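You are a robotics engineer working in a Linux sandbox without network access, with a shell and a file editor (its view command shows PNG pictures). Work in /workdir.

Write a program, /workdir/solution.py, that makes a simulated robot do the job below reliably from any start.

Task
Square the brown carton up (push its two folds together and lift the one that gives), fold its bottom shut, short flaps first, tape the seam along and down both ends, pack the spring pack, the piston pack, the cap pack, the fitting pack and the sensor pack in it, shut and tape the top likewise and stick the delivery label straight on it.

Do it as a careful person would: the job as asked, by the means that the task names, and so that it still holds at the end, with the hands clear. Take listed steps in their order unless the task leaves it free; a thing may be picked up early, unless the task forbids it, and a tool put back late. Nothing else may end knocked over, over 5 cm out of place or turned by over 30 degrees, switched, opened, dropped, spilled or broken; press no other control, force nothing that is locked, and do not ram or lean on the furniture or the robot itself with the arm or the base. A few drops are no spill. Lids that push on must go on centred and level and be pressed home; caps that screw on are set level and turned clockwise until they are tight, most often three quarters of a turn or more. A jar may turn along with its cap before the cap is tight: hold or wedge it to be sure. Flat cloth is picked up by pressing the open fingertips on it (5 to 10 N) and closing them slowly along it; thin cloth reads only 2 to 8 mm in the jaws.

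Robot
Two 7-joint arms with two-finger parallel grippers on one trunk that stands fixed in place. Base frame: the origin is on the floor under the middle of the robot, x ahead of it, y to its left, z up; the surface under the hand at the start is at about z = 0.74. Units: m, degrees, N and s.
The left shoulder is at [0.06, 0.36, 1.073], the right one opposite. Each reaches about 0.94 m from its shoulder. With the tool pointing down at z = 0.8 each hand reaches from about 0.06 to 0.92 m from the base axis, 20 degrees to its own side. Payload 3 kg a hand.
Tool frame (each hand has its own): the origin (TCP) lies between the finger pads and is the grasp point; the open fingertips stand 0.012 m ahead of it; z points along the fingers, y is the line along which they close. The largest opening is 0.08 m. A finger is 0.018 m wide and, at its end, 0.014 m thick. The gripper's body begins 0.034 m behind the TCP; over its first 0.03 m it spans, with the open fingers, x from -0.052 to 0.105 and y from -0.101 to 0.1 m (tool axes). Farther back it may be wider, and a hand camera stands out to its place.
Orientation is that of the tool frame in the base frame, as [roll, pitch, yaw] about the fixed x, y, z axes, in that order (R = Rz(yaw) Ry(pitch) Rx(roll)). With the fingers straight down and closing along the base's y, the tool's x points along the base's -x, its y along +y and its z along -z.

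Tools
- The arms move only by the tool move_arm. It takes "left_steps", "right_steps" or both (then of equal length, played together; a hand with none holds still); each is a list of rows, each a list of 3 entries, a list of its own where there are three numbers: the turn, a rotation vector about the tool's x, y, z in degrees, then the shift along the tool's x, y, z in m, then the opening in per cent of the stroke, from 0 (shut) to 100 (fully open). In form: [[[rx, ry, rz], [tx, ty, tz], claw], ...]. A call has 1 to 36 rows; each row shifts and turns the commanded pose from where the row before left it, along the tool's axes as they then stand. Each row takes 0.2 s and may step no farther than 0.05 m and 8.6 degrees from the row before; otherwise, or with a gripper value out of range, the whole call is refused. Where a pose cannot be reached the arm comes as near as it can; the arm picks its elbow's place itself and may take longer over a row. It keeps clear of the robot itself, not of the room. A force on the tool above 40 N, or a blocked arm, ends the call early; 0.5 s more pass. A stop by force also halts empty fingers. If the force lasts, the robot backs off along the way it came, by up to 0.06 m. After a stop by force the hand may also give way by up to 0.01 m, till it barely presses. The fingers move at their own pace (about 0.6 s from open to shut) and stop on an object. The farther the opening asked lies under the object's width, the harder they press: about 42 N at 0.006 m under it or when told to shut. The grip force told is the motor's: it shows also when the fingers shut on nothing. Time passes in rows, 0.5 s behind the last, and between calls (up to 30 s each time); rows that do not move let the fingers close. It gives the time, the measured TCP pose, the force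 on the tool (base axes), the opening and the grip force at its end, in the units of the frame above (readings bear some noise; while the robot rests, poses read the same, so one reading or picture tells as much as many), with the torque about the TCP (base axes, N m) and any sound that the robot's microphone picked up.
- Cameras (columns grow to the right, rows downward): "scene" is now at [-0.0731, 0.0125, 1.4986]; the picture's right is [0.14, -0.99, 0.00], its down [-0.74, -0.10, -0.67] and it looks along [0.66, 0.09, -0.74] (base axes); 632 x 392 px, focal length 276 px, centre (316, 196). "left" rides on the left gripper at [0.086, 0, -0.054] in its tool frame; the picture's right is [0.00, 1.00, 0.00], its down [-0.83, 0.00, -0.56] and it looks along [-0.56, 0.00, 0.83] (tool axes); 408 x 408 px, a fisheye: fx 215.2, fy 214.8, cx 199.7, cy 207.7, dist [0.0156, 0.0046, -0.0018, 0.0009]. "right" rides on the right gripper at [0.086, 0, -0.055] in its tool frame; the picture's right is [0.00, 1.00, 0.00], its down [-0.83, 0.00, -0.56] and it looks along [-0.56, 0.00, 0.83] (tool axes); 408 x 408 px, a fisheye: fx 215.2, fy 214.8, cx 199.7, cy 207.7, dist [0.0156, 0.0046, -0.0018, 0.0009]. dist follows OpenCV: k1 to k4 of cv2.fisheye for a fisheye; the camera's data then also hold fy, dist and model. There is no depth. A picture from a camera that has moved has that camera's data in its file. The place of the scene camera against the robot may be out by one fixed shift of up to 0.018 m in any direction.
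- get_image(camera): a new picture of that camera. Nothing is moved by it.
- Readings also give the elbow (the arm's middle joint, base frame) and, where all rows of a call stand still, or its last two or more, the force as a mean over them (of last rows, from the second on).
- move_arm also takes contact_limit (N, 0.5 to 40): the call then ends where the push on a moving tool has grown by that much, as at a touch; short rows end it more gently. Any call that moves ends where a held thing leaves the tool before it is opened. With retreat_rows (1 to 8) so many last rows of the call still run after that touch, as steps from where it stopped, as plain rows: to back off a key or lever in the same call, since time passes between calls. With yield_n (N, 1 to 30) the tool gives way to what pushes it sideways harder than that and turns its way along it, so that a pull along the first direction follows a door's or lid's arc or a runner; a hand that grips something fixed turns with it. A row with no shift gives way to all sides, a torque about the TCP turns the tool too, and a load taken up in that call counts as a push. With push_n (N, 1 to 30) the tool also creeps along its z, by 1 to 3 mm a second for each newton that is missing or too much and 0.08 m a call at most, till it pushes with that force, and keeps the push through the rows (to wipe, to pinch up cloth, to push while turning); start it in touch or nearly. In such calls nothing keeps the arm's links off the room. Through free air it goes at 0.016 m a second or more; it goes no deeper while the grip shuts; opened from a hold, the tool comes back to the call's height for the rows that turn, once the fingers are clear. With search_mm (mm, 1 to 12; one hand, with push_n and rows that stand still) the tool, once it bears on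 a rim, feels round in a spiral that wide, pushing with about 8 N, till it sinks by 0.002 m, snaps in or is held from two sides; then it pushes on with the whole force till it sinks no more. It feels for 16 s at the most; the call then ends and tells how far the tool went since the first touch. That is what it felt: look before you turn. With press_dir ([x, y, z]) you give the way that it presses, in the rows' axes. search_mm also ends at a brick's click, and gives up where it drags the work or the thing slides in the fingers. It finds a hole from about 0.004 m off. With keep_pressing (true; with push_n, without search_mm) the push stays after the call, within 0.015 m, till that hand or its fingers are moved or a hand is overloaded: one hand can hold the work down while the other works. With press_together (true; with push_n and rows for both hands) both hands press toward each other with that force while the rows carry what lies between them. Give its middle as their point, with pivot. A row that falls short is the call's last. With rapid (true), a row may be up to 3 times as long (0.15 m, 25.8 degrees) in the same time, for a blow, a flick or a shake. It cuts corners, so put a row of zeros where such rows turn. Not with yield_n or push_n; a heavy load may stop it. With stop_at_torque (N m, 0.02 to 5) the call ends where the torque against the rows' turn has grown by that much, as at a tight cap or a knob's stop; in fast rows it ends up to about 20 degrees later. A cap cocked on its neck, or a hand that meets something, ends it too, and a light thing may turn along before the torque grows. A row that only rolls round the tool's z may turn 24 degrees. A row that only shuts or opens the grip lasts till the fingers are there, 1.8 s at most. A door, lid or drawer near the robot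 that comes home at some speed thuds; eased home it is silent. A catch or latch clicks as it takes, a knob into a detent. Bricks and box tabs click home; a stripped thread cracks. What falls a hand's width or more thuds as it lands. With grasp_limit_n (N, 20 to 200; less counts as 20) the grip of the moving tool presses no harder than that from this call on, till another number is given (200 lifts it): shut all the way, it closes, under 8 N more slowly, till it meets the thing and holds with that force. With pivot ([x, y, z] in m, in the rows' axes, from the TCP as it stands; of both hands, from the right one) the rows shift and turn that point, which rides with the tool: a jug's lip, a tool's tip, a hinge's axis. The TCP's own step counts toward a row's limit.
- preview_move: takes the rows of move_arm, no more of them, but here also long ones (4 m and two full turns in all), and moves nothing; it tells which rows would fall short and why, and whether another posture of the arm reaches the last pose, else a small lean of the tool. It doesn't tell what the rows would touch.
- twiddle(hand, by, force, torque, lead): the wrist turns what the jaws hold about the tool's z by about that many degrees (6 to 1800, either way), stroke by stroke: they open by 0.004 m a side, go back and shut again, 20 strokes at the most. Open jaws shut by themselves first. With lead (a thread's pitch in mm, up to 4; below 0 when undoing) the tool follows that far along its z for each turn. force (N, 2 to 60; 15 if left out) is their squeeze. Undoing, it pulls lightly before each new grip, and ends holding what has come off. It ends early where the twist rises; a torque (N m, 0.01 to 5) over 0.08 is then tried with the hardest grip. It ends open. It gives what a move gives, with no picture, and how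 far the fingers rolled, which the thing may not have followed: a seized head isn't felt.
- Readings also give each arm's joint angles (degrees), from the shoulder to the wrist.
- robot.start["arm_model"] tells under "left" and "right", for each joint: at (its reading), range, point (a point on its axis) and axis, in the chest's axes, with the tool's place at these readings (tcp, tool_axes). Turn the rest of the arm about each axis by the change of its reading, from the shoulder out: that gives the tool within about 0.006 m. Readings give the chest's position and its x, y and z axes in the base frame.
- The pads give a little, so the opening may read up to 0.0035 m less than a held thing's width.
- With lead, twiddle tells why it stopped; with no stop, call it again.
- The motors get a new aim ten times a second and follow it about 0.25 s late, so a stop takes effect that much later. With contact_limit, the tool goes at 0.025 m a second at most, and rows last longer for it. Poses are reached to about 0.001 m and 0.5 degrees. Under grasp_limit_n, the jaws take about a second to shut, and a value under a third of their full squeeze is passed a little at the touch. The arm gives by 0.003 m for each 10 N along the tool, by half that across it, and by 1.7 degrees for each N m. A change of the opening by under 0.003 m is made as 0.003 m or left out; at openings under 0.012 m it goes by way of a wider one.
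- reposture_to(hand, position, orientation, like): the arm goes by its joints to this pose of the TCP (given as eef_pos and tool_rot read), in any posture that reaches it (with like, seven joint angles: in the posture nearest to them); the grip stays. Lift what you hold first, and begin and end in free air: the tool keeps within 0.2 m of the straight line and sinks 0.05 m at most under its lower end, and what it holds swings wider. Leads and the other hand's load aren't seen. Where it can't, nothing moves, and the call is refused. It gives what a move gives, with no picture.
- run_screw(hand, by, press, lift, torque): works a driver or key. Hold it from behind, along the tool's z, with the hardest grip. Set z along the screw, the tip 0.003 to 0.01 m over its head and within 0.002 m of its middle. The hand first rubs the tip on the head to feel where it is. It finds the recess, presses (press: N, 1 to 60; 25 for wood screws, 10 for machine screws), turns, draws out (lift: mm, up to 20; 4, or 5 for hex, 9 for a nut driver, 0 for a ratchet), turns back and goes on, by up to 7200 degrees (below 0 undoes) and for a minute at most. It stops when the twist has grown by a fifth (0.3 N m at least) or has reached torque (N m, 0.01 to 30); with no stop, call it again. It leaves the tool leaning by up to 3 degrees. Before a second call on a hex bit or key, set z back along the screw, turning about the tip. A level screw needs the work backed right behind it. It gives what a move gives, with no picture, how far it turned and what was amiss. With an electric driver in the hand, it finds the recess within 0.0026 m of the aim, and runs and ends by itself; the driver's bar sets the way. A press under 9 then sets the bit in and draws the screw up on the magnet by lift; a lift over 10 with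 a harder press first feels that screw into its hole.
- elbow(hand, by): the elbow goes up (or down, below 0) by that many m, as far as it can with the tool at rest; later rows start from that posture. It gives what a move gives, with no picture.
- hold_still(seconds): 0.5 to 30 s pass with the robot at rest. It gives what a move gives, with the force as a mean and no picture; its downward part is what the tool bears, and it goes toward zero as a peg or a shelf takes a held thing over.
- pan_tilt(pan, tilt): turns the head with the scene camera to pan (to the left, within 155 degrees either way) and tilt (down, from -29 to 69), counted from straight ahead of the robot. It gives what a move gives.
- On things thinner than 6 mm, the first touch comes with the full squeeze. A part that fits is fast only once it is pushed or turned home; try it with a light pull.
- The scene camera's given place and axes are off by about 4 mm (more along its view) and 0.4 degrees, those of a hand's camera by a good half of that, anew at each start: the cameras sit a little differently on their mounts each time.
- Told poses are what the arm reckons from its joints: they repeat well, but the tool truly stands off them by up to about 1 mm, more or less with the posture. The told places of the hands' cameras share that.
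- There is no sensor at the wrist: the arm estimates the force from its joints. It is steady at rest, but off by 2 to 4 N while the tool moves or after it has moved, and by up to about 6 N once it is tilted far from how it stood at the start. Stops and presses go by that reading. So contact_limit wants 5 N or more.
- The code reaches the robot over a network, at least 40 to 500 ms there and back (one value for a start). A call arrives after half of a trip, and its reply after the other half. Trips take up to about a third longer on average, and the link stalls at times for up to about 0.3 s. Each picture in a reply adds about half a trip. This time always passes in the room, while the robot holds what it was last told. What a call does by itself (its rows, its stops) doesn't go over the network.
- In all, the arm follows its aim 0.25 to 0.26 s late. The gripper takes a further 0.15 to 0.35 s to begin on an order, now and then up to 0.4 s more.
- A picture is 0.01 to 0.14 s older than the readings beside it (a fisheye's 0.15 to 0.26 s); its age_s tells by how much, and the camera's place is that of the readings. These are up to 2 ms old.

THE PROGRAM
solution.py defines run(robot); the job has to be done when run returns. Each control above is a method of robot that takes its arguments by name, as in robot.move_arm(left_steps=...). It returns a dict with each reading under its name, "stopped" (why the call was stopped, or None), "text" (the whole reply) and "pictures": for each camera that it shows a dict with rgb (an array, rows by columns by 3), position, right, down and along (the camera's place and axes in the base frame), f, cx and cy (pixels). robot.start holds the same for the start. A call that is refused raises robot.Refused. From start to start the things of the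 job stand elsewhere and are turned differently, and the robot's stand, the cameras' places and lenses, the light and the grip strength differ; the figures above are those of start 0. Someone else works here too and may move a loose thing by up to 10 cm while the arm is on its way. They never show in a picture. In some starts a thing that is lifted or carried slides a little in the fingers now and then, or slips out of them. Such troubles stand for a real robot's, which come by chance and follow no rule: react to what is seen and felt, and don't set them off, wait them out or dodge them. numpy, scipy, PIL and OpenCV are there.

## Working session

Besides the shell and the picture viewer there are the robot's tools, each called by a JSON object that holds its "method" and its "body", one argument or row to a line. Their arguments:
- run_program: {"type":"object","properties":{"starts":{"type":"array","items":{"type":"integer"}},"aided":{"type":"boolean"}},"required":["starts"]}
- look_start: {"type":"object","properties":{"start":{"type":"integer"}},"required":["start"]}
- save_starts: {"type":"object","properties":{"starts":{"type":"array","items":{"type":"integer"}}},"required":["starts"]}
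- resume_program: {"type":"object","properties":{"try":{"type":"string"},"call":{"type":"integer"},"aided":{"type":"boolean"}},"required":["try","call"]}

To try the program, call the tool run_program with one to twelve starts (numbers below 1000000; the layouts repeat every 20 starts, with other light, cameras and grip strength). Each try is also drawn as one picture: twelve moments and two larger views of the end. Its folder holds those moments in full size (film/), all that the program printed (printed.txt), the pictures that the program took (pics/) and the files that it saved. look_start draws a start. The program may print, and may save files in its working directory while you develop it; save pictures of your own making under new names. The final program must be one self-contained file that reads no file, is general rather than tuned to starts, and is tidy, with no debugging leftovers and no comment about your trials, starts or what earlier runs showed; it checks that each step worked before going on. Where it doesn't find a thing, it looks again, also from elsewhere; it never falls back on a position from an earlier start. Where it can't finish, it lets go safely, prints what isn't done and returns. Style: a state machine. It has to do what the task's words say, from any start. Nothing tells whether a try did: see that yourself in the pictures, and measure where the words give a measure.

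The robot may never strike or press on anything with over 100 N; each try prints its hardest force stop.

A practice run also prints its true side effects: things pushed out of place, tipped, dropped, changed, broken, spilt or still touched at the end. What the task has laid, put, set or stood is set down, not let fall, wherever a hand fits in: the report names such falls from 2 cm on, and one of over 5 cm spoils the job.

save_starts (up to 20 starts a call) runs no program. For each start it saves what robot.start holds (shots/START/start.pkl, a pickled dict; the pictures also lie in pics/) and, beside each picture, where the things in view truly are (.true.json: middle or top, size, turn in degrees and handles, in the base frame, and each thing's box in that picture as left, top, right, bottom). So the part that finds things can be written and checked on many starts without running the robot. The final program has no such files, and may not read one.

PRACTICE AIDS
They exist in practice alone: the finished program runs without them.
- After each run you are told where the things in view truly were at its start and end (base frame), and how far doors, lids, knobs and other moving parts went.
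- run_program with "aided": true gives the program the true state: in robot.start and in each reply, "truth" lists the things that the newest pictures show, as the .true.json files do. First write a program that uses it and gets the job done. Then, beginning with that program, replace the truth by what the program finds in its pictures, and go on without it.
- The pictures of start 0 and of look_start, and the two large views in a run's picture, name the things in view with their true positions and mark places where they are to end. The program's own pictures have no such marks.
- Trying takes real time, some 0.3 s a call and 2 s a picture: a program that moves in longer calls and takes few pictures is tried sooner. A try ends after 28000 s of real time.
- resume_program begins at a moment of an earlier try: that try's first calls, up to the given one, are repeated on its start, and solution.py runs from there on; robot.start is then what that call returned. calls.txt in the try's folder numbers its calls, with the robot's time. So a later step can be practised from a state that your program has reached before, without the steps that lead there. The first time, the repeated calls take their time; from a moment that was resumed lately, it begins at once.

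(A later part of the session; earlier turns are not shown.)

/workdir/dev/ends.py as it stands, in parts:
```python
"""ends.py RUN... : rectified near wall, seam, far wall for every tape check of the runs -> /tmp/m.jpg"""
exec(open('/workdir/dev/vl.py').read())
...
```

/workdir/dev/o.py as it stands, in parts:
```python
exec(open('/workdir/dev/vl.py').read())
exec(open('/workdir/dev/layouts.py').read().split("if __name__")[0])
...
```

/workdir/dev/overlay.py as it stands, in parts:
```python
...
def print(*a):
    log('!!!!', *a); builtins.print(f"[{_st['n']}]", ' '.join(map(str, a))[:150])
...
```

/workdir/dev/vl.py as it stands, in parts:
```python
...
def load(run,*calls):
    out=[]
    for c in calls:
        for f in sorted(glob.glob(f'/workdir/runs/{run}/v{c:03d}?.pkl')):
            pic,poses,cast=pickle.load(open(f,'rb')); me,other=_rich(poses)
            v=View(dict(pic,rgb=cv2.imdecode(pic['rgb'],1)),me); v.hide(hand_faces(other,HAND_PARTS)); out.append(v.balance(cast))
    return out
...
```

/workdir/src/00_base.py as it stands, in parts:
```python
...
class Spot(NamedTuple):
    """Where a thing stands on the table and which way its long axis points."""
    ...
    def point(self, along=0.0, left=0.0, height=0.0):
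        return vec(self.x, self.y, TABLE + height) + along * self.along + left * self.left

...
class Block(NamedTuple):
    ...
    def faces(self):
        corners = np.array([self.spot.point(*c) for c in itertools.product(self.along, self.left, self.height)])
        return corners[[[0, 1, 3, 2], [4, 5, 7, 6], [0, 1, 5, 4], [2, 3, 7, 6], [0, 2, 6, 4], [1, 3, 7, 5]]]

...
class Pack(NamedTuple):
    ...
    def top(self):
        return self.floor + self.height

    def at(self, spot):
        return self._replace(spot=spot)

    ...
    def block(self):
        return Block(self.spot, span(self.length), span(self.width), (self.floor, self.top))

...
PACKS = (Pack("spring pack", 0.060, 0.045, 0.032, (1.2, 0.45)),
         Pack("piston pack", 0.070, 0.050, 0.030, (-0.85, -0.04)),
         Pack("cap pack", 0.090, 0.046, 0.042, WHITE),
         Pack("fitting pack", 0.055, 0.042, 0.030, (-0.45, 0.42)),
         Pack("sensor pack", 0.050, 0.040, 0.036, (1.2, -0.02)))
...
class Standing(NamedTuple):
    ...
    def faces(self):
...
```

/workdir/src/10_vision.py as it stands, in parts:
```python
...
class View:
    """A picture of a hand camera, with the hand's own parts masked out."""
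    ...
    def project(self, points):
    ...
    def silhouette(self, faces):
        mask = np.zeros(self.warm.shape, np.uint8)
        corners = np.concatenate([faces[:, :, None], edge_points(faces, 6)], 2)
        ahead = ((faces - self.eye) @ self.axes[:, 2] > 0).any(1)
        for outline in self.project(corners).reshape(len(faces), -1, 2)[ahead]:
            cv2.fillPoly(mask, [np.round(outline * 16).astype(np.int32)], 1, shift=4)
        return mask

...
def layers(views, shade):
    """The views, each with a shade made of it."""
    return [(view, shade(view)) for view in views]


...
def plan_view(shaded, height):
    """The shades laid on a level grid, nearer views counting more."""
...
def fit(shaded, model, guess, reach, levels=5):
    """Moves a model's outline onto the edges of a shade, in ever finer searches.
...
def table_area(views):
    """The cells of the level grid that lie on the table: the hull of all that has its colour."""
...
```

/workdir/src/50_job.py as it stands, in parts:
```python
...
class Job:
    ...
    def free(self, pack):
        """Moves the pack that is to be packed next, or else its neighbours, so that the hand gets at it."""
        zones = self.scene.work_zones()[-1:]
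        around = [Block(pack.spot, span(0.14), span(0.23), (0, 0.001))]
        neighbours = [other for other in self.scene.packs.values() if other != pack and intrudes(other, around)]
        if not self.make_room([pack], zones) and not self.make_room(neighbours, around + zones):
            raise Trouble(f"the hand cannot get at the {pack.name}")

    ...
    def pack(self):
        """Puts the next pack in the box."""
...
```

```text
truly, at the start (base frame, m): brown carton middle [0.571, -0.123, 0.742], turned -66.0 degrees; spring pack middle [0.753, 0.127, 0.756], turned 128.0 degrees; brown carton inside top [0.53, -0.141, 0.823], turned -66.0 degrees; piston pack middle [0.471, 0.111, 0.755], turned 127.0 degrees; cap pack middle [0.582, 0.149, 0.761], turned -96.0 degrees; fitting pack middle [0.451, 0.245, 0.755], turned 39.0 degrees; sensor pack middle [0.648, 0.093, 0.758], turned -84.0 degrees; delivery label middle [0.691, 0.252, 0.815], turned -78.0 degrees; label feeder middle [0.716, 0.257, 0.777], turned -78.0 degrees; brown carton front bottom flap middle [0.487, -0.16, 0.742], turned to 0.0 degrees (shut 90.0, open 0.0); brown carton left wall middle [0.554, -0.086, 0.748], turned to 2.0 degrees (shut 90.0, open 0.0); brown carton left bottom flap middle [0.474, -0.122, 0.748], turned to 0.0 degrees (shut 90.0, open 0.0); brown carton back wall middle [0.636, -0.269, 0.751], turned to 178.0 degrees (shut 90.0, open 0.0); brown carton back bottom flap middle [0.552, -0.306, 0.751], turned to 0.0 degrees (shut 90.0, open 0.0); brown carton front top flap middle [0.654, -0.085, 0.742], turned to 0.0 degrees (shut 90.0, open 0.0); brown carton left top flap middle [0.634, -0.05, 0.748], turned to 0.0 degrees (shut 90.0, open 0.0)
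truly, at the end (base frame, m): brown carton middle [0.585, -0.262, 0.792], turned -180.0 degrees; delivery label middle [0.584, -0.217, 0.845], turned -90.0 degrees; red tape gun middle [0.595, -0.476, 0.769], turned 5.0 degrees; brown carton front top flap middle [0.585, -0.221, 0.843], turned to 90.1 degrees (shut 90.0, open 0.0); label feeder middle [0.716, 0.257, 0.777], turned -78.0 degrees; brown carton right top flap middle [0.5, -0.179, 0.839], turned to 89.8 degrees (shut 90.0, open 0.0); brown carton right wall middle [0.46, -0.18, 0.792], turned to 87.6 degrees (shut 90.0, open 0.0); brown carton back top flap middle [0.578, -0.139, 0.843], turned to 90.1 degrees (shut 90.0, open 0.0)
truly, parts that move: brown carton front bottom flap turns from 90 (shut) to 0 (open) degrees: 0 at the start, -90.6 to 90.3 on the way, 90 at the end; brown carton left wall turns from 90 (shut) to 0 (open) degrees: 2 at the start, 2 to 133.4 on the way, 87.6 at the end; brown carton left bottom flap turns from 90 (shut) to 0 (open) degrees: 0 at the start, 0 to 90.2 on the way, 89.7 at the end; brown carton back wall turns from 90 (shut) to 0 (open) degrees: 178 at the start, 46.6 to 178 on the way, 92.4 at the end; brown carton back bottom flap turns from 90 (shut) to 0 (open) degrees: 0 at the start, -89.9 to 90.3 on the way, 90 at the end; brown carton front top flap turns from 90 (shut) to 0 (open) degrees: 0 at the start, -85.1 to 90.3 on the way, 90.1 at the end; brown carton left top flap turns from 90 (shut) to 0 (open) degrees: 0 at the start, -1.4 to 90.3 on the way, 89.8 at the end; brown carton back top flap turns from 90 (shut) to 0 (open) degrees: 0 at the start, -86 to 90.3 on the way, 90.1 at the end
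[489] The job is done.
[489] real 2219 s

start 51: the program ran to its end; ended at 1181 s after 482 calls; force stops 0; side effects: none; picture: runs/075_start51/film.png
truly, at the start (base frame, m): brown carton middle [0.645, -0.217, 0.742], turned -78.0 degrees; spring pack middle [0.521, -0.013, 0.756], turned 171.0 degrees; brown carton inside top [0.601, -0.226, 0.823], turned -78.0 degrees; piston pack middle [0.497, 0.163, 0.755], turned 98.0 degrees; cap pack middle [0.623, 0.024, 0.761], turned -65.0 degrees; fitting pack middle [0.819, -0.119, 0.755], turned -100.0 degrees; sensor pack middle [0.644, 0.116, 0.758], turned 93.0 degrees; delivery label middle [0.772, 0.035, 0.815], turned -90.0 degrees; brown carton left bottom flap middle [0.551, -0.195, 0.748], turned to 0.0 degrees (shut 90.0, open 0.0); brown carton front bottom flap middle [0.555, -0.236, 0.742], turned to 0.0 degrees (shut 90.0, open 0.0); brown carton back bottom flap middle [0.589, -0.392, 0.751], turned to 0.0 degrees (shut 90.0, open 0.0); brown carton left wall middle [0.636, -0.177, 0.748], turned to 2.0 degrees (shut 90.0, open 0.0); brown carton back wall middle [0.678, -0.373, 0.751], turned to 178.0 degrees (shut 90.0, open 0.0); label feeder middle [0.798, 0.035, 0.777], turned -90.0 degrees; brown carton left top flap middle [0.722, -0.159, 0.748], turned to 0.0 degrees (shut 90.0, open 0.0); brown carton front top flap middle [0.734, -0.197, 0.742], turned to 0.0 degrees (shut 90.0, open 0.0)
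truly, at the end (base frame, m): brown carton middle [0.581, -0.262, 0.792], turned -180.0 degrees; delivery label middle [0.583, -0.215, 0.845], turned -90.0 degrees; brown carton front top flap middle [0.581, -0.221, 0.843], turned to 90.1 degrees (shut 90.0, open 0.0); red tape gun middle [0.642, -0.628, 0.769], turned 6.0 degrees; brown carton right top flap middle [0.499, -0.18, 0.839], turned to 89.8 degrees (shut 90.0, open 0.0); brown carton right wall middle [0.459, -0.181, 0.792], turned to 89.8 degrees (shut 90.0, open 0.0); brown carton back top flap middle [0.58, -0.139, 0.843], turned to 90.0 degrees (shut 90.0, open 0.0)
truly, parts that move: brown carton left bottom flap turns from 90 (shut) to 0 (open) degrees: 0 at the start, -0.3 to 92.7 on the way, 89.7 at the end; brown carton front bottom flap turns from 90 (shut) to 0 (open) degrees: 0 at the start, -90.3 to 90.3 on the way, 90 at the end; brown carton back bottom flap turns from 90 (shut) to 0 (open) degrees: 0 at the start, -90.7 to 90.3 on the way, 90 at the end; brown carton left wall turns from 90 (shut) to 0 (open) degrees: 2 at the start, 2 to 133.8 on the way, 89.8 at the end; brown carton back wall turns from 90 (shut) to 0 (open) degrees: 178 at the start, 46.2 to 178 on the way, 90.2 at the end; brown carton left top flap turns from 90 (shut) to 0 (open) degrees: 0 at the start, -1.4 to 90.8 on the way, 89.8 at the end; brown carton front top flap turns from 90 (shut) to 0 (open) degrees: 0 at the start, -85.1 to 90.3 on the way, 90.1 at the end; brown carton back top flap turns from 90 (shut) to 0 (open) degrees: 0 at the start, -87 to 90.3 on the way, 90 at the end
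[278] Trouble in state pack: the jaws did not close on what they were to hold
[482] The job is done.
[482] real 2276 s

start 53: the program ran to its end; ended at 1097 s after 452 calls; force stops 0; side effects: none; picture: runs/075_start53/film.png
truly, at the start (base frame, m): brown carton middle [0.536, -0.172, 0.742], turned -85.0 degrees; spring pack middle [0.488, 0.286, 0.756], turned 34.0 degrees; brown carton inside top [0.492, -0.176, 0.823], turned -85.0 degrees; piston pack middle [0.543, 0.091, 0.755], turned 63.0 degrees; cap pack middle [0.629, 0.245, 0.761], turned 54.0 degrees; fitting pack middle [0.634, 0.141, 0.755], turned 30.0 degrees; sensor pack middle [0.735, 0.003, 0.758], turned -82.0 degrees; delivery label middle [0.75, 0.157, 0.815], turned -95.0 degrees; brown carton back wall middle [0.552, -0.331, 0.751], turned to 178.0 degrees (shut 90.0, open 0.0); brown carton back bottom flap middle [0.461, -0.34, 0.751], turned to 0.0 degrees (shut 90.0, open 0.0); brown carton front bottom flap middle [0.445, -0.181, 0.742], turned to 0.0 degrees (shut 90.0, open 0.0); brown carton left wall middle [0.532, -0.132, 0.748], turned to 2.0 degrees (shut 90.0, open 0.0); brown carton left bottom flap middle [0.445, -0.141, 0.748], turned to 0.0 degrees (shut 90.0, open 0.0); brown carton back top flap middle [0.642, -0.323, 0.751], turned to 0.0 degrees (shut 90.0, open 0.0); brown carton front top flap middle [0.627, -0.163, 0.742], turned to 0.0 degrees (shut 90.0, open 0.0); brown carton left top flap middle [0.62, -0.124, 0.748], turned to 0.0 degrees (shut 90.0, open 0.0)
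truly, at the end (base frame, m): brown carton middle [0.584, -0.262, 0.792], turned -180.0 degrees; delivery label middle [0.582, -0.219, 0.845], turned -90.0 degrees; red tape gun middle [0.643, -0.527, 0.769], turned 5.0 degrees; brown carton front top flap middle [0.584, -0.222, 0.843], turned to 90.1 degrees (shut 90.0, open 0.0); brown carton right top flap middle [0.499, -0.18, 0.839], turned to 89.8 degrees (shut 90.0, open 0.0); label feeder middle [0.775, 0.155, 0.777], turned -95.0 degrees; brown carton right wall middle [0.458, -0.182, 0.792], turned to 87.7 degrees (shut 90.0, open 0.0); brown carton back top flap middle [0.577, -0.14, 0.843], turned to 90.0 degrees (shut 90.0, open 0.0)
truly, parts that move: brown carton back wall turns from 90 (shut) to 0 (open) degrees: 178 at the start, 46.6 to 178 on the way, 92.3 at the end; brown carton back bottom flap turns from 90 (shut) to 0 (open) degrees: 0 at the start, -90.4 to 90.3 on the way, 90 at the end; brown carton front bottom flap turns from 90 (shut) to 0 (open) degrees: 0 at the start, -90.6 to 90.3 on the way, 90 at the end; brown carton left wall turns from 90 (shut) to 0 (open) degrees: 2 at the start, 2 to 133.4 on the way, 87.7 at the end; brown carton left bottom flap turns from 90 (shut) to 0 (open) degrees: 0 at the start, 0 to 92 on the way, 89.7 at the end; brown carton back top flap turns from 90 (shut) to 0 (open) degrees: 0 at the start, -86 to 90.3 on the way, 90 at the end; brown carton front top flap turns from 90 (shut) to 0 (open) degrees: 0 at the start, -83.6 to 90.3 on the way, 90.1 at the end; brown carton left top flap turns from 90 (shut) to 0 (open) degrees: 0 at the start, -1.5 to 90.4 on the way, 89.8 at the end
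[402] Trouble in state label: a hand did not get to its pose
[452] The job is done.
[452] real 2227 s

start 55: the program ran to its end; ended at 1087 s after 477 calls; force stops 0; side effects: none; picture: runs/075_start55/film.png
truly, at the start (base frame, m): brown carton middle [0.675, -0.14, 0.742], turned -90.0 degrees; spring pack middle [0.569, 0.028, 0.756], turned 44.0 degrees; brown carton inside top [0.63, -0.14, 0.823], turned -90.0 degrees; piston pack middle [0.541, 0.226, 0.755], turned -91.0 degrees; cap pack middle [0.664, 0.148, 0.761], turned 85.0 degrees; fitting pack middle [0.655, 0.055, 0.755], turned -95.0 degrees; sensor pack middle [0.786, 0.032, 0.758], turned -8.0 degrees; delivery label middle [0.765, 0.165, 0.815], turned -90.0 degrees; brown carton back bottom flap middle [0.584, -0.3, 0.751], turned to 0.0 degrees (shut 90.0, open 0.0); brown carton front bottom flap middle [0.584, -0.14, 0.742], turned to 0.0 degrees (shut 90.0, open 0.0); brown carton back wall middle [0.675, -0.3, 0.751], turned to 178.0 degrees (shut 90.0, open 0.0); brown carton left bottom flap middle [0.588, -0.1, 0.748], turned to 0.0 degrees (shut 90.0, open 0.0); brown carton left wall middle [0.675, -0.1, 0.748], turned to 2.0 degrees (shut 90.0, open 0.0); brown carton back top flap middle [0.766, -0.3, 0.751], turned to 0.0 degrees (shut 90.0, open 0.0); brown carton front top flap middle [0.766, -0.14, 0.742], turned to 0.0 degrees (shut 90.0, open 0.0); brown carton left top flap middle [0.762, -0.1, 0.748], turned to 0.0 degrees (shut 90.0, open 0.0)
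truly, at the end (base frame, m): brown carton middle [0.591, -0.261, 0.792], turned 180.0 degrees; delivery label middle [0.591, -0.214, 0.845], turned -90.0 degrees; brown carton front top flap middle [0.591, -0.22, 0.843], turned to 90.1 degrees (shut 90.0, open 0.0); red tape gun middle [0.695, -0.527, 0.769], turned 5.0 degrees; brown carton right top flap middle [0.51, -0.179, 0.839], turned to 89.8 degrees (shut 90.0, open 0.0); brown carton right wall middle [0.469, -0.179, 0.792], turned to 89.8 degrees (shut 90.0, open 0.0); label feeder middle [0.791, 0.165, 0.777], turned -90.0 degrees
truly, parts that move: brown carton back bottom flap turns from 90 (shut) to 0 (open) degrees: 0 at the start, -90.3 to 90.3 on the way, 90 at the end; brown carton front bottom flap turns from 90 (shut) to 0 (open) degrees: 0 at the start, -90.6 to 90.3 on the way, 90 at the end; brown carton back wall turns from 90 (shut) to 0 (open) degrees: 178 at the start, 46.5 to 178 on the way, 90.2 at the end; brown carton left bottom flap turns from 90 (shut) to 0 (open) degrees: 0 at the start, 0 to 90.8 on the way, 89.7 at the end; brown carton left wall turns from 90 (shut) to 0 (open) degrees: 2 at the start, 2 to 133.5 on the way, 89.8 at the end; brown carton back top flap turns from 90 (shut) to 0 (open) degrees: 0 at the start, -89 to 90.3 on the way, 90 at the end; brown carton front top flap turns from 90 (shut) to 0 (open) degrees: 0 at the start, -86.8 to 90.3 on the way, 90.1 at the end; brown carton left top flap turns from 90 (shut) to 0 (open) degrees: 0 at the start, -1.6 to 90.3 on the way, 89.8 at the end
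[477] The job is done.
[477] real 2192 s

start 56: the program ran to its end; ended at 277 s after 88 calls; force stops 0; side effects: none; picture: runs/075_start56/film.png
truly, at the start (base frame, m): brown carton middle [0.623, -0.199, 0.742], turned -82.0 degrees; spring pack middle [0.589, 0.025, 0.756], turned 2.0 degrees; brown carton inside top [0.579, -0.206, 0.823], turned -82.0 degrees; piston pack middle [0.708, 0.142, 0.755], turned 37.0 degrees; cap pack middle [0.619, 0.263, 0.761], turned -165.0 degrees; fitting pack middle [0.836, -0.116, 0.755], turned -116.0 degrees; sensor pack middle [0.724, 0.033, 0.758], turned -91.0 degrees; delivery label middle [0.82, 0.114, 0.815], turned -78.0 degrees; brown carton left bottom flap middle [0.531, -0.172, 0.748], turned to 0.0 degrees (shut 90.0, open 0.0); brown carton front bottom flap middle [0.533, -0.212, 0.742], turned to 0.0 degrees (shut 90.0, open 0.0); brown carton left wall middle [0.618, -0.16, 0.748], turned to 2.0 degrees (shut 90.0, open 0.0); brown carton back bottom flap middle [0.555, -0.37, 0.751], turned to 0.0 degrees (shut 90.0, open 0.0); brown carton back wall middle [0.646, -0.358, 0.751], turned to 178.0 degrees (shut 90.0, open 0.0); brown carton left top flap middle [0.704, -0.147, 0.748], turned to 0.0 degrees (shut 90.0, open 0.0); brown carton front top flap middle [0.714, -0.187, 0.742], turned to 0.0 degrees (shut 90.0, open 0.0); label feeder middle [0.845, 0.119, 0.777], turned -78.0 degrees
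truly, at the end (base frame, m): brown carton middle [0.623, -0.199, 0.742], turned -82.0 degrees; spring pack middle [0.589, 0.025, 0.756], turned 2.0 degrees; brown carton inside top [0.579, -0.206, 0.823], turned -82.0 degrees; piston pack middle [0.708, 0.142, 0.755], turned 37.0 degrees; cap pack middle [0.619, 0.263, 0.761], turned -165.0 degrees; fitting pack middle [0.836, -0.116, 0.755], turned -116.0 degrees; sensor pack middle [0.724, 0.033, 0.758], turned -91.0 degrees; delivery label middle [0.82, 0.114, 0.815], turned -78.0 degrees; brown carton back bottom flap middle [0.555, -0.37, 0.751], turned to 0.0 degrees (shut 90.0, open 0.0); red tape gun middle [0.693, -0.578, 0.769], turned 5.0 degrees; brown carton back wall middle [0.646, -0.358, 0.751], turned to 178.0 degrees (shut 90.0, open 0.0); brown carton back top flap middle [0.736, -0.345, 0.751], turned to 0.0 degrees (shut 90.0, open 0.0)
truly, parts that move: brown carton left bottom flap turns from 90 (shut) to 0 (open) degrees: 0 at the start, 0 to 0 on the way, 0 at the end; brown carton front bottom flap turns from 90 (shut) to 0 (open) degrees: 0 at the start, 0 to 0 on the way, 0 at the end; brown carton left wall turns from 90 (shut) to 0 (open) degrees: 2 at the start, 2 to 2 on the way, 2 at the end; brown carton back bottom flap turns from 90 (shut) to 0 (open) degrees: 0 at the start, 0 to 0 on the way, 0 at the end; brown carton back wall turns from 90 (shut) to 0 (open) degrees: 178 at the start, 178 to 178 on the way, 178 at the end; brown carton left top flap turns from 90 (shut) to 0 (open) degrees: 0 at the start, 0 to 0 on the way, 0 at the end; brown carton front top flap turns from 90 (shut) to 0 (open) degrees: 0 at the start, 0 to 0 on the way, 0 at the end; brown carton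 back top flap turns from 90 (shut) to 0 (open) degrees: 0 at the start, 0 to 0 on the way, 0 at the end
[17] Trouble in state survey: not all things were found
[38] Trouble in state survey: not all things were found
[59] Trouble in state survey: not all things were found
[80] Trouble in state survey: not all things were found
[88] Not done: squaring the carton up, folding its bottom shut, taping its bottom, packing, folding its top shut, taping its top, sticking the label on
[88] real 719 s

start 57: the program ran to its end; ended at 1149 s after 531 calls; force stops 0; side effects: none; picture: runs/075_start57/film.png
truly, at the start (base frame, m): brown carton middle [0.626, -0.113, 0.742], turned -112.0 degrees; spring pack middle [0.553, 0.115, 0.756], turned -146.0 degrees; brown carton inside top [0.585, -0.096, 0.823], turned -112.0 degrees; piston pack middle [0.514, 0.322, 0.755], turned 40.0 degrees; cap pack middle [0.627, 0.252, 0.761], turned -104.0 degrees; fitting pack middle [0.663, 0.067, 0.755], turned 106.0 degrees; sensor pack middle [0.781, 0.076, 0.758], turned 60.0 degrees; delivery label middle [0.737, 0.193, 0.815], turned -73.0 degrees; brown carton back top flap middle [0.651, -0.295, 0.751], turned to 0.0 degrees (shut 90.0, open 0.0); brown carton back wall middle [0.566, -0.261, 0.751], turned to 178.0 degrees (shut 90.0, open 0.0); brown carton front top flap middle [0.711, -0.147, 0.742], turned to 0.0 degrees (shut 90.0, open 0.0); brown carton left top flap middle [0.722, -0.109, 0.748], turned to 0.0 degrees (shut 90.0, open 0.0); brown carton left wall middle [0.641, -0.076, 0.748], turned to 2.0 degrees (shut 90.0, open 0.0); brown carton back bottom flap middle [0.481, -0.227, 0.751], turned to 0.0 degrees (shut 90.0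, open 0.0); label feeder middle [0.762, 0.201, 0.777], turned -73.0 degrees; brown carton front bottom flap middle [0.542, -0.079, 0.742], turned to 0.0 degrees (shut 90.0, open 0.0)
truly, at the end (base frame, m): brown carton middle [0.585, -0.261, 0.792], turned -180.0 degrees; delivery label middle [0.584, -0.216, 0.845], turned -90.0 degrees; red tape gun middle [0.642, -0.479, 0.769], turned 5.0 degrees; brown carton front top flap middle [0.585, -0.221, 0.843], turned to 90.1 degrees (shut 90.0, open 0.0); brown carton right top flap middle [0.501, -0.178, 0.839], turned to 89.8 degrees (shut 90.0, open 0.0); label feeder middle [0.762, 0.201, 0.777], turned -73.0 degrees; brown carton right wall middle [0.46, -0.18, 0.792], turned to 87.6 degrees (shut 90.0, open 0.0)
truly, parts that move: brown carton back top flap turns from 90 (shut) to 0 (open) degrees: 0 at the start, -88 to 90.3 on the way, 90 at the end; brown carton back wall turns from 90 (shut) to 0 (open) degrees: 178 at the start, 46.7 to 178 on the way, 92.4 at the end; brown carton front top flap turns from 90 (shut) to 0 (open) degrees: 0 at the start, -88.5 to 90.3 on the way, 90.1 at the end; brown carton left top flap turns from 90 (shut) to 0 (open) degrees: 0 at the start, -1.5 to 90.6 on the way, 89.8 at the end; brown carton left wall turns from 90 (shut) to 0 (open) degrees: 2 at the start, 2 to 133.3 on the way, 87.6 at the end; brown carton back bottom flap turns from 90 (shut) to 0 (open) degrees: 0 at the start, -89.9 to 90.3 on the way, 90 at the end; brown carton front bottom flap turns from 90 (shut) to 0 (open) degrees: 0 at the start, -90.8 to 90.3 on the way, 90 at the end; brown carton left bottom flap turns from 90 (shut) to 0 (open) degrees: 0 at the start, 0 to 91.8 on the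 way, 89.7 at the end
[365] Trouble in state pack: stopped in row 5 (left hand): the held thing left the tool; the commanded pose is now the measured one
[531] The job is done.
[531] real 2283 s

start 58: the program ran to its end; ended at 209 s after 88 calls; force stops 0; side effects: none; picture: runs/075_start58/film.png
truly, at the start (base frame, m): spring pack middle [0.545, 0.115, 0.756], turned -105.0 degrees; brown carton inside top [0.64, -0.082, 0.823], turned -99.0 degrees; piston pack middle [0.555, 0.336, 0.755], turned -84.0 degrees; cap pack middle [0.63, 0.227, 0.761], turned 75.0 degrees; fitting pack middle [0.66, 0.124, 0.755], turned 7.0 degrees; sensor pack middle [0.751, 0.076, 0.758], turned 2.0 degrees; delivery label middle [0.743, 0.232, 0.815], turned -79.0 degrees; brown carton front bottom flap middle [0.594, -0.075, 0.742], turned to 0.0 degrees (shut 90.0, open 0.0); brown carton back bottom flap middle [0.569, -0.233, 0.751], turned to 0.0 degrees (shut 90.0, open 0.0); brown carton left bottom flap middle [0.604, -0.036, 0.748], turned to 0.0 degrees (shut 90.0, open 0.0); brown carton back wall middle [0.659, -0.247, 0.751], turned to 178.0 degrees (shut 90.0, open 0.0); brown carton left wall middle [0.69, -0.05, 0.748], turned to 2.0 degrees (shut 90.0, open 0.0); brown carton front top flap middle [0.774, -0.104, 0.742], turned to 0.0 degrees (shut 90.0, open 0.0); brown carton left top flap middle [0.777, -0.063, 0.748], turned to 0.0 degrees (shut 90.0, open 0.0); brown carton back top flap middle [0.749, -0.262, 0.751], turned to 0.0 degrees (shut 90.0, open 0.0); label feeder middle [0.769, 0.237, 0.777], turned -79.0 degrees
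truly, at the end (base frame, m): spring pack middle [0.545, 0.115, 0.756], turned -105.0 degrees; brown carton inside top [0.64, -0.082, 0.823], turned -99.0 degrees; piston pack middle [0.555, 0.336, 0.755], turned -84.0 degrees; cap pack middle [0.63, 0.227, 0.761], turned 75.0 degrees; fitting pack middle [0.66, 0.124, 0.755], turned 7.0 degrees; sensor pack middle [0.751, 0.076, 0.758], turned 2.0 degrees; delivery label middle [0.743, 0.232, 0.815], turned -79.0 degrees; red tape gun middle [0.694, -0.478, 0.769], turned 5.0 degrees; label feeder middle [0.769, 0.237, 0.777], turned -79.0 degrees; brown carton back bottom flap middle [0.569, -0.233, 0.751], turned to 0.0 degrees (shut 90.0, open 0.0)
truly, parts that move: brown carton front bottom flap turns from 90 (shut) to 0 (open) degrees: 0 at the start, 0 to 0 on the way, 0 at the end; brown carton back bottom flap turns from 90 (shut) to 0 (open) degrees: 0 at the start, 0 to 0 on the way, 0 at the end; brown carton left bottom flap turns from 90 (shut) to 0 (open) degrees: 0 at the start, 0 to 0 on the way, 0 at the end; brown carton back wall turns from 90 (shut) to 0 (open) degrees: 178 at the start, 178 to 178 on the way, 178 at the end; brown carton left wall turns from 90 (shut) to 0 (open) degrees: 2 at the start, 2 to 2 on the way, 2 at the end; brown carton front top flap turns from 90 (shut) to 0 (open) degrees: 0 at the start, 0 to 0 on the way, 0 at the end; brown carton left top flap turns from 90 (shut) to 0 (open) degrees: 0 at the start, 0 to 0 on the way, 0 at the end; brown carton back top flap turns from 90 (shut) to 0 (open) degrees: 0 at the start, 0 to 0 on the way, 0 at the end
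[17] Trouble in state survey: not all things were found
[38] Trouble in state survey: not all things were found
[59] Trouble in state survey: not all things were found
[80] Trouble in state survey: not all things were found
[88] Not done: squaring the carton up, folding its bottom shut, taping its bottom, packing, folding its top shut, taping its top, sticking the label on
[88] real 556 s

start 59: the program ran to its end; ended at 637 s after 312 calls; force stops 0; side effects: none; picture: runs/075_start59/film.png
truly, at the start (base frame, m): brown carton middle [0.55, -0.222, 0.742], turned -81.0 degrees; spring pack middle [0.582, -0.014, 0.756], turned -178.0 degrees; brown carton inside top [0.506, -0.229, 0.823], turned -81.0 degrees; piston pack middle [0.514, 0.187, 0.755], turned -136.0 degrees; cap pack middle [0.613, 0.202, 0.761], turned -116.0 degrees; fitting pack middle [0.585, 0.057, 0.755], turned -94.0 degrees; sensor pack middle [0.715, -0.003, 0.758], turned -65.0 degrees; delivery label middle [0.762, 0.125, 0.815], turned -102.0 degrees; brown carton left bottom flap middle [0.457, -0.196, 0.748], turned to 0.0 degrees (shut 90.0, open 0.0); brown carton front bottom flap middle [0.459, -0.236, 0.742], turned to 0.0 degrees (shut 90.0, open 0.0); brown carton left wall middle [0.543, -0.183, 0.748], turned to 2.0 degrees (shut 90.0, open 0.0); label feeder middle [0.787, 0.12, 0.777], turned -102.0 degrees; brown carton left top flap middle [0.63, -0.169, 0.748], turned to 0.0 degrees (shut 90.0, open 0.0); brown carton back bottom flap middle [0.484, -0.394, 0.751], turned to 0.0 degrees (shut 90.0, open 0.0); brown carton front top flap middle [0.64, -0.208, 0.742], turned to 0.0 degrees (shut 90.0, open 0.0); brown carton back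 wall middle [0.574, -0.38, 0.751], turned to 178.0 degrees (shut 90.0, open 0.0)
truly, at the end (base frame, m): brown carton middle [0.579, -0.262, 0.792], turned 178.0 degrees; spring pack middle [0.525, -0.189, 0.763], turned -91.0 degrees; brown carton inside top [0.581, -0.18, 0.748], turned 178.0 degrees; piston pack middle [0.592, -0.192, 0.76], turned -91.0 degrees; cap pack middle [0.586, -0.192, 0.796], turned -92.0 degrees; fitting pack middle [0.585, 0.057, 0.755], turned -94.0 degrees; sensor pack middle [0.62, 0.128, 0.758], turned -36.0 degrees; delivery label middle [0.762, 0.125, 0.815], turned -102.0 degrees; brown carton front top flap middle [0.578, -0.289, 0.873], turned to -41.9 degrees (shut 90.0, open 0.0); red tape gun middle [0.646, -0.577, 0.769], turned 5.0 degrees; brown carton right top flap middle [0.456, -0.177, 0.88], turned to 0.0 degrees (shut 90.0, open 0.0); brown carton back top flap middle [0.577, -0.071, 0.873], turned to -42.4 degrees (shut 90.0, open 0.0); brown carton left top flap middle [0.701, -0.183, 0.88], turned to -1.5 degrees (shut 90.0, open 0.0); brown carton right wall middle [0.456, -0.177, 0.792], turned to 87.7 degrees (shut 90.0, open 0.0)
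truly, parts that move: brown carton left bottom flap turns from 90 (shut) to 0 (open) degrees: 0 at the start, 0 to 90.5 on the way, 89.7 at the end; brown carton front bottom flap turns from 90 (shut) to 0 (open) degrees: 0 at the start, -89.9 to 90.3 on the way, 90 at the end; brown carton left wall turns from 90 (shut) to 0 (open) degrees: 2 at the start, 2 to 133.1 on the way, 87.7 at the end; brown carton left top flap turns from 90 (shut) to 0 (open) degrees: 0 at the start, -1.5 to 0 on the way, -1.5 at the end; brown carton back bottom flap turns from 90 (shut) to 0 (open) degrees: 0 at the start, -89.9 to 90.3 on the way, 90 at the end; brown carton front top flap turns from 90 (shut) to 0 (open) degrees: 0 at the start, -87.4 to 0.9 on the way, -41.9 at the end; brown carton back wall turns from 90 (shut) to 0 (open) degrees: 178 at the start, 46.9 to 178 on the way, 92.3 at the end; brown carton back top flap turns from 90 (shut) to 0 (open) degrees: 0 at the start, -87.8 to 1.2 on the way, -42.4 at the end
[282] Trouble in state pack: there is no room in the box for the fitting pack
[287] Trouble in state pack: there is no room in the box for the fitting pack
[292] Trouble in state pack: there is no room in the box for the fitting pack
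[297] Trouble in state pack: there is no room in the box for the fitting pack
[302] Trouble in state pack: there is no room in the box for the fitting pack
[307] Trouble in state pack: there is no room in the box for the fitting pack
[312] HALT there is no room in the box for the fitting pack
[312] halted
[312] real 1266 s

start 63: the program ran to its end; ended at 759 s after 354 calls; force stops 0; side effects: none; picture: runs/075_start63/film.png
truly, at the start (base frame, m): brown carton middle [0.725, -0.14, 0.742], turned -90.0 degrees; spring pack middle [0.632, 0.024, 0.756], turned -13.0 degrees; brown carton inside top [0.68, -0.14, 0.823], turned -90.0 degrees; piston pack middle [0.573, 0.126, 0.755], turned 92.0 degrees; cap pack middle [0.701, 0.253, 0.761], turned 88.0 degrees; fitting pack middle [0.616, 0.244, 0.755], turned -95.0 degrees; sensor pack middle [0.863, 0.054, 0.758], turned 173.0 degrees; delivery label middle [0.815, 0.165, 0.815], turned -90.0 degrees; brown carton back bottom flap middle [0.634, -0.3, 0.751], turned to 0.0 degrees (shut 90.0, open 0.0); brown carton front bottom flap middle [0.634, -0.14, 0.742], turned to 0.0 degrees (shut 90.0, open 0.0); brown carton left bottom flap middle [0.638, -0.1, 0.748], turned to 0.0 degrees (shut 90.0, open 0.0); brown carton back wall middle [0.725, -0.3, 0.751], turned to 178.0 degrees (shut 90.0, open 0.0); brown carton left wall middle [0.725, -0.1, 0.748], turned to 2.0 degrees (shut 90.0, open 0.0); brown carton back top flap middle [0.816, -0.3, 0.751], turned to 0.0 degrees (shut 90.0, open 0.0); brown carton front top flap middle [0.816, -0.14, 0.742], turned to 0.0 degrees (shut 90.0, open 0.0); brown carton left top flap middle [0.812, -0.1, 0.748], turned to 0.0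 degrees (shut 90.0, open 0.0)
truly, at the end (base frame, m): brown carton middle [0.641, -0.202, 0.792], turned 178.0 degrees; spring pack middle [0.587, -0.131, 0.763], turned -94.0 degrees; piston pack middle [0.573, -0.14, 0.794], turned -87.0 degrees; cap pack middle [0.655, -0.135, 0.765], turned 88.0 degrees; fitting pack middle [0.653, -0.134, 0.8], turned -92.0 degrees; sensor pack middle [0.583, 0.11, 0.758], turned 82.0 degrees; delivery label middle [0.815, 0.165, 0.815], turned -90.0 degrees; brown carton front top flap middle [0.64, -0.229, 0.873], turned to -42.1 degrees (shut 90.0, open 0.0); brown carton back top flap middle [0.641, -0.011, 0.873], turned to -41.8 degrees (shut 90.0, open 0.0); red tape gun middle [0.747, -0.527, 0.769], turned 6.0 degrees; brown carton right top flap middle [0.519, -0.116, 0.88], turned to 0.1 degrees (shut 90.0, open 0.0)
truly, parts that move: brown carton back bottom flap turns from 90 (shut) to 0 (open) degrees: 0 at the start, -89.5 to 90.3 on the way, 90 at the end; brown carton front bottom flap turns from 90 (shut) to 0 (open) degrees: 0 at the start, -90.5 to 90.3 on the way, 90 at the end; brown carton left bottom flap turns from 90 (shut) to 0 (open) degrees: 0 at the start, 0 to 92.7 on the way, 89.7 at the end; brown carton back wall turns from 90 (shut) to 0 (open) degrees: 178 at the start, 46.3 to 178 on the way, 92.3 at the end; brown carton left wall turns from 90 (shut) to 0 (open) degrees: 2 at the start, 2 to 133.7 on the way, 87.7 at the end; brown carton back top flap turns from 90 (shut) to 0 (open) degrees: 0 at the start, -87.2 to 1.8 on the way, -41.8 at the end; brown carton front top flap turns from 90 (shut) to 0 (open) degrees: 0 at the start, -85.3 to 1.4 on the way, -42.1 at the end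; brown carton left top flap turns from 90 (shut) to 0 (open) degrees: 0 at the start, -1.5 to 0 on the way, -1.5 at the end
[271] Trouble in state pack: stopped in row 2 (left hand): the held thing left the tool; the commanded pose is now the measured one
[329] Trouble in state pack: there is no room in the box for the sensor pack
[334] Trouble in state pack: there is no room in the box for the sensor pack
[339] Trouble in state pack: there is no room in the box for the sensor pack
[344] Trouble in state pack: there is no room in the box for the sensor pack
[349] Trouble in state pack: there is no room in the box for the sensor pack
[354] HALT there is no room in the box for the sensor pack
[354] halted
[354] real 1465 s
```

```bash
cd /workdir; for s in 61 56 58; do echo $s; grep -E "SEE|SURVEY" runs/075_start$s/log.txt | head -24 | cut -c1-80 | tr '\n' ';'; echo; done; grep -vE " ok " /tmp/mc2.txt; wc -l /tmp/mc2.txt
```

```text
61
   SEE gun (745,-578)y5.5 1;   SEE label (811,112)y0.0;   SEE spring pack (612,20)y104.4 0.032;   SEE piston pack (615,173)y30.0 0.03;   SEE fitting pack (703,1)y88.1 0.03;   SEE sensor pack None None;   SEE cap pack (722,115)y88.4 0.042;   SURVEY False (972,-490,-66) None None None;   SEE gun (745,-578)y5.4 1;   SEE label (811,113)y0.1;   SEE spring pack (611,21)y104.6 0.032;   SEE piston pack (614,173)y30.0 0.03;   SEE fitting pack (702,2)y86.5 0.03;   SEE sensor pack None None;   SEE cap pack (721,116)y89.4 0.042;   SURVEY False (968,-490,-66) None None None;   SEE gun (745,-578)y5.5 1;   SEE label (811,113)y0.1;   SEE spring pack (612,21)y104.8 0.032;   SEE piston pack (615,173)y30.0 0.03;   SEE fitting pack (703,2)y87.0 0.03;   SEE sensor pack None None;   SEE cap pack (722,116)y88.7 0.042;   SURVEY False (968,-490,-62) None None None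;
56
   SEE gun (692,-578)y5.8 1;   SEE label (823,112)y12.0;   SEE spring pack (590,23)y1.8 0.032;   SEE piston pack (710,141)y37.1 0.03;   SEE fitting pack None None;   SEE sensor pack (726,31)y85.6 0.036;   SEE cap pack (620,264)y15.2 0.042;   SURVEY False (944,-406,-90) None None None;   SEE gun (692,-578)y5.8 1;   SEE label (823,113)y12.1;   SEE spring pack (590,24)y1.6 0.032;   SEE piston pack (710,142)y37.1 0.03;   SEE fitting pack None None;   SEE sensor pack (727,32)y85.8 0.036;   SEE cap pack (620,264)y15.2 0.042;   SURVEY False (956,-434,-26) None None None;   SEE gun (691,-578)y5.8 1;   SEE label (823,113)y11.9;   SEE spring pack (589,24)y1.9 0.032;   SEE piston pack (709,142)y37.2 0.03;   SEE fitting pack None None;   SEE sensor pack (727,32)y85.6 0.036;   SEE cap pack (620,263)y15.2 0.042;   SURVEY False (950,-426,-70) None None None;
58
   SEE gun (692,-482)y5.4 1;   SEE label (741,231)y10.7;   SEE spring pack (546,113)y74.7 0.032;   SEE piston pack (556,333)y95.9 0.03;   SEE fitting pack (660,123)y7.4 0.03;   SEE sensor pack (750,76)y2.3 0.036;   SEE cap pack None None;   SURVEY False (948,-274,146) None None None;   SEE gun (692,-482)y5.4 1;   SEE label (741,231)y10.6;   SEE spring pack (546,113)y75.2 0.032;   SEE piston pack (556,333)y95.7 0.03;   SEE fitting pack (660,123)y7.4 0.03;   SEE sensor pack (750,76)y3.6 0.036;   SEE cap pack None None;   SURVEY False (944,-278,146) None None None;   SEE gun (692,-482)y5.4 1;   SEE label (741,231)y10.6;   SEE spring pack (546,113)y75.1 0.032;   SEE piston pack (556,334)y95.2 0.03;   SEE fitting pack (660,123)y7.2 0.03;   SEE sensor pack (749,76)y3.7 0.036;   SEE cap pack None None;   SURVEY False (944,-278,146) None None None;
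11 12 spr dcap cap dfit !fit | ['fitZ'] FAIL fitting pack 11s
231 /tmp/mc2.txt
```

```bash
cd /workdir; cat > /tmp/t6.py <<'EOF'
exec(open('dev/vl.py').read())
T={'075_start61':(4,Spot(.84,-.021,91)),'075_start56':(3,Spot(.836,-.116,64)),'075_start58':(2,Spot(.63,.227,75))}
rows=[]
for run,(k,spot) in T.items():
    calls=sorted({int(f[-8:-5]) for f in glob.glob(f'runs/{run}/v0*.pkl')})[:4]
    views=load(run,*calls); p=PACKS[k].at(spot); top=[];bot=[]
    for v in views:
        c=v.project(spot.point(0,0,.02)[None])[0]
        def crop(im): 
            return cv2.resize(cv2.getRectSubPix(im,(80,80),tuple(map(float,c))),None,fx=2.5,fy=2.5,interpolation=cv2.INTER_CUBIC)
        im=np.clip(v.picture['rgb']*1.4*(0.6+0.4*v.free[...,None]),0,255).astype(np.uint8)
        top.append(crop(im)); s=np.repeat((v.pack(p.colour,False)*255).astype(np.uint8)[...,None],3,2)
        o,_=cv2.findContours(v.silhouette(p.block().faces()),cv2.RETR_EXTERNAL,cv2.CHAIN_APPROX_SIMPLE); cv2.drawContours(s,o,-1,(255,0,0),1)
        bot.append(crop(s))
    rows+=[np.hstack(top),np.hstack(bot)]
    patches=layers(views,lambda v:v.pack(p.colour,False))
    print(run,fit(patches,lambda *a:p.at(Spot(*a)).block().faces(),spot,(.01,.01,10)))
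cv2.imwrite('/tmp/m.jpg',np.vstack(rows)[...,::-1])
EOF
python3 /tmp/t6.py
```

```text
075_start61 (array([ 0.845, -0.024, 88.768]), np.float64(0.5097017496337516))
075_start56 (array([ 0.836, -0.118, 60.139]), np.float64(0.5344893394620561))
075_start58 (array([ 0.63 ,  0.226, 75.004]), np.float64(0.9729145760461427))
```

View /tmp/m.jpg

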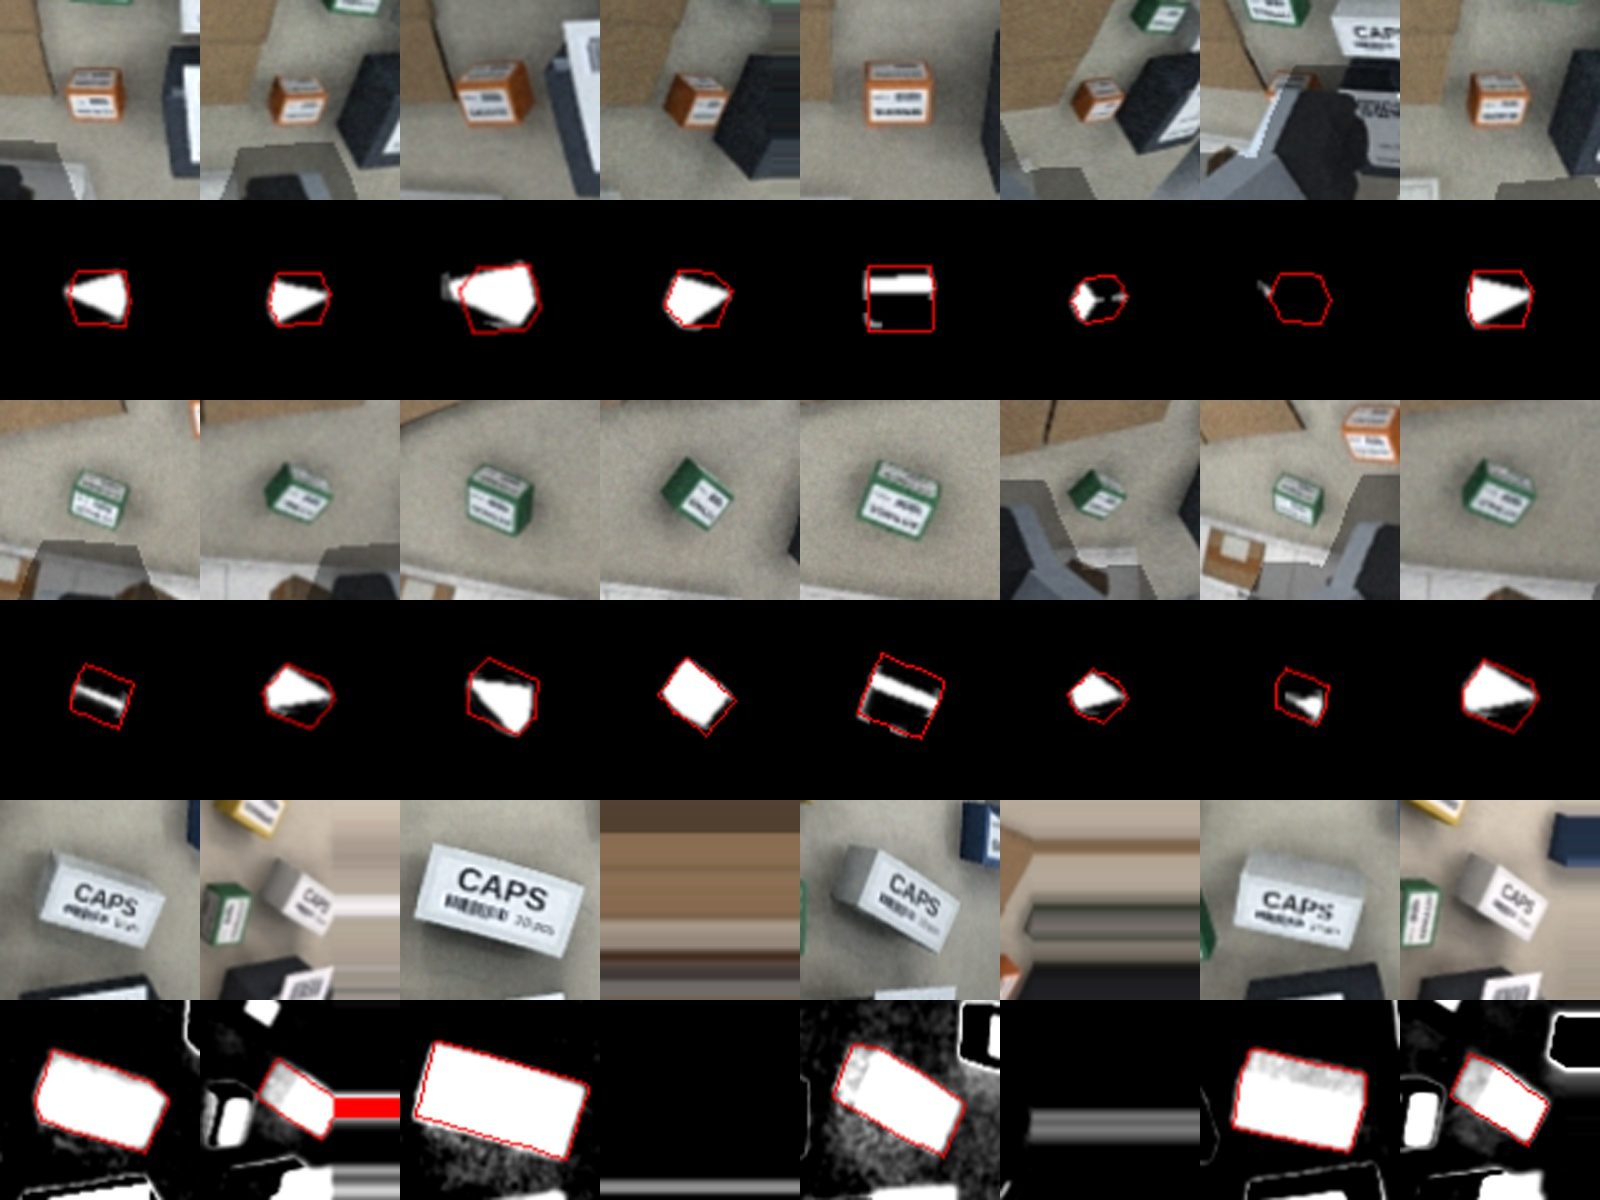

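```bash
cd /workdir; cat > /tmp/t7.py <<'EOF'
exec(open('dev/vl.py').read())
rows=[]
for run in ('075_start58','075_start56','075_start61'):
    calls=sorted({int(f[-8:-5]) for f in glob.glob(f'runs/{run}/v0*.pkl')})[:2]
    views=load(run,*calls); area=table_area(views)
    g=lambda a:np.repeat((np.clip(a,0,1)*255).astype(np.uint8)[...,None],3,2)
    rgb=np.dstack([plan_view(layers(views,lambda v:v.picture['rgb'][...,k]),0) for k in range(3)]).astype(np.uint8)
    rows.append(np.hstack([i[::-1,::-1] for i in (rgb,g(plan_view(layers(views,View.paper),0)*(.5+.5*area)),g(plan_view(layers(views,View.white),0.03)),g(.5+3*plan_view(layers(views,lambda v:v.warm),0)),g(plan_view(layers(views,View.table),0)))]))
    print(run,[np.round(pickle.load(open(f'runs/{run}/v{calls[0]:03d}{h}.pkl','rb'))[2],3) for h in 'lr'])
cv2.imwrite('/tmp/m.jpg',np.vstack(rows)[...,::-1])
EOF
python3 /tmp/t7.py
```

```text
075_start58 [array([0.077, 0.031], dtype=float32), array([0.158, 0.01 ], dtype=float32)]
075_start56 [array([0.084, 0.023], dtype=float32), array([0.075, 0.022], dtype=float32)]
075_start61 [array([0.068, 0.031], dtype=float32), array([0.06 , 0.038], dtype=float32)]
```

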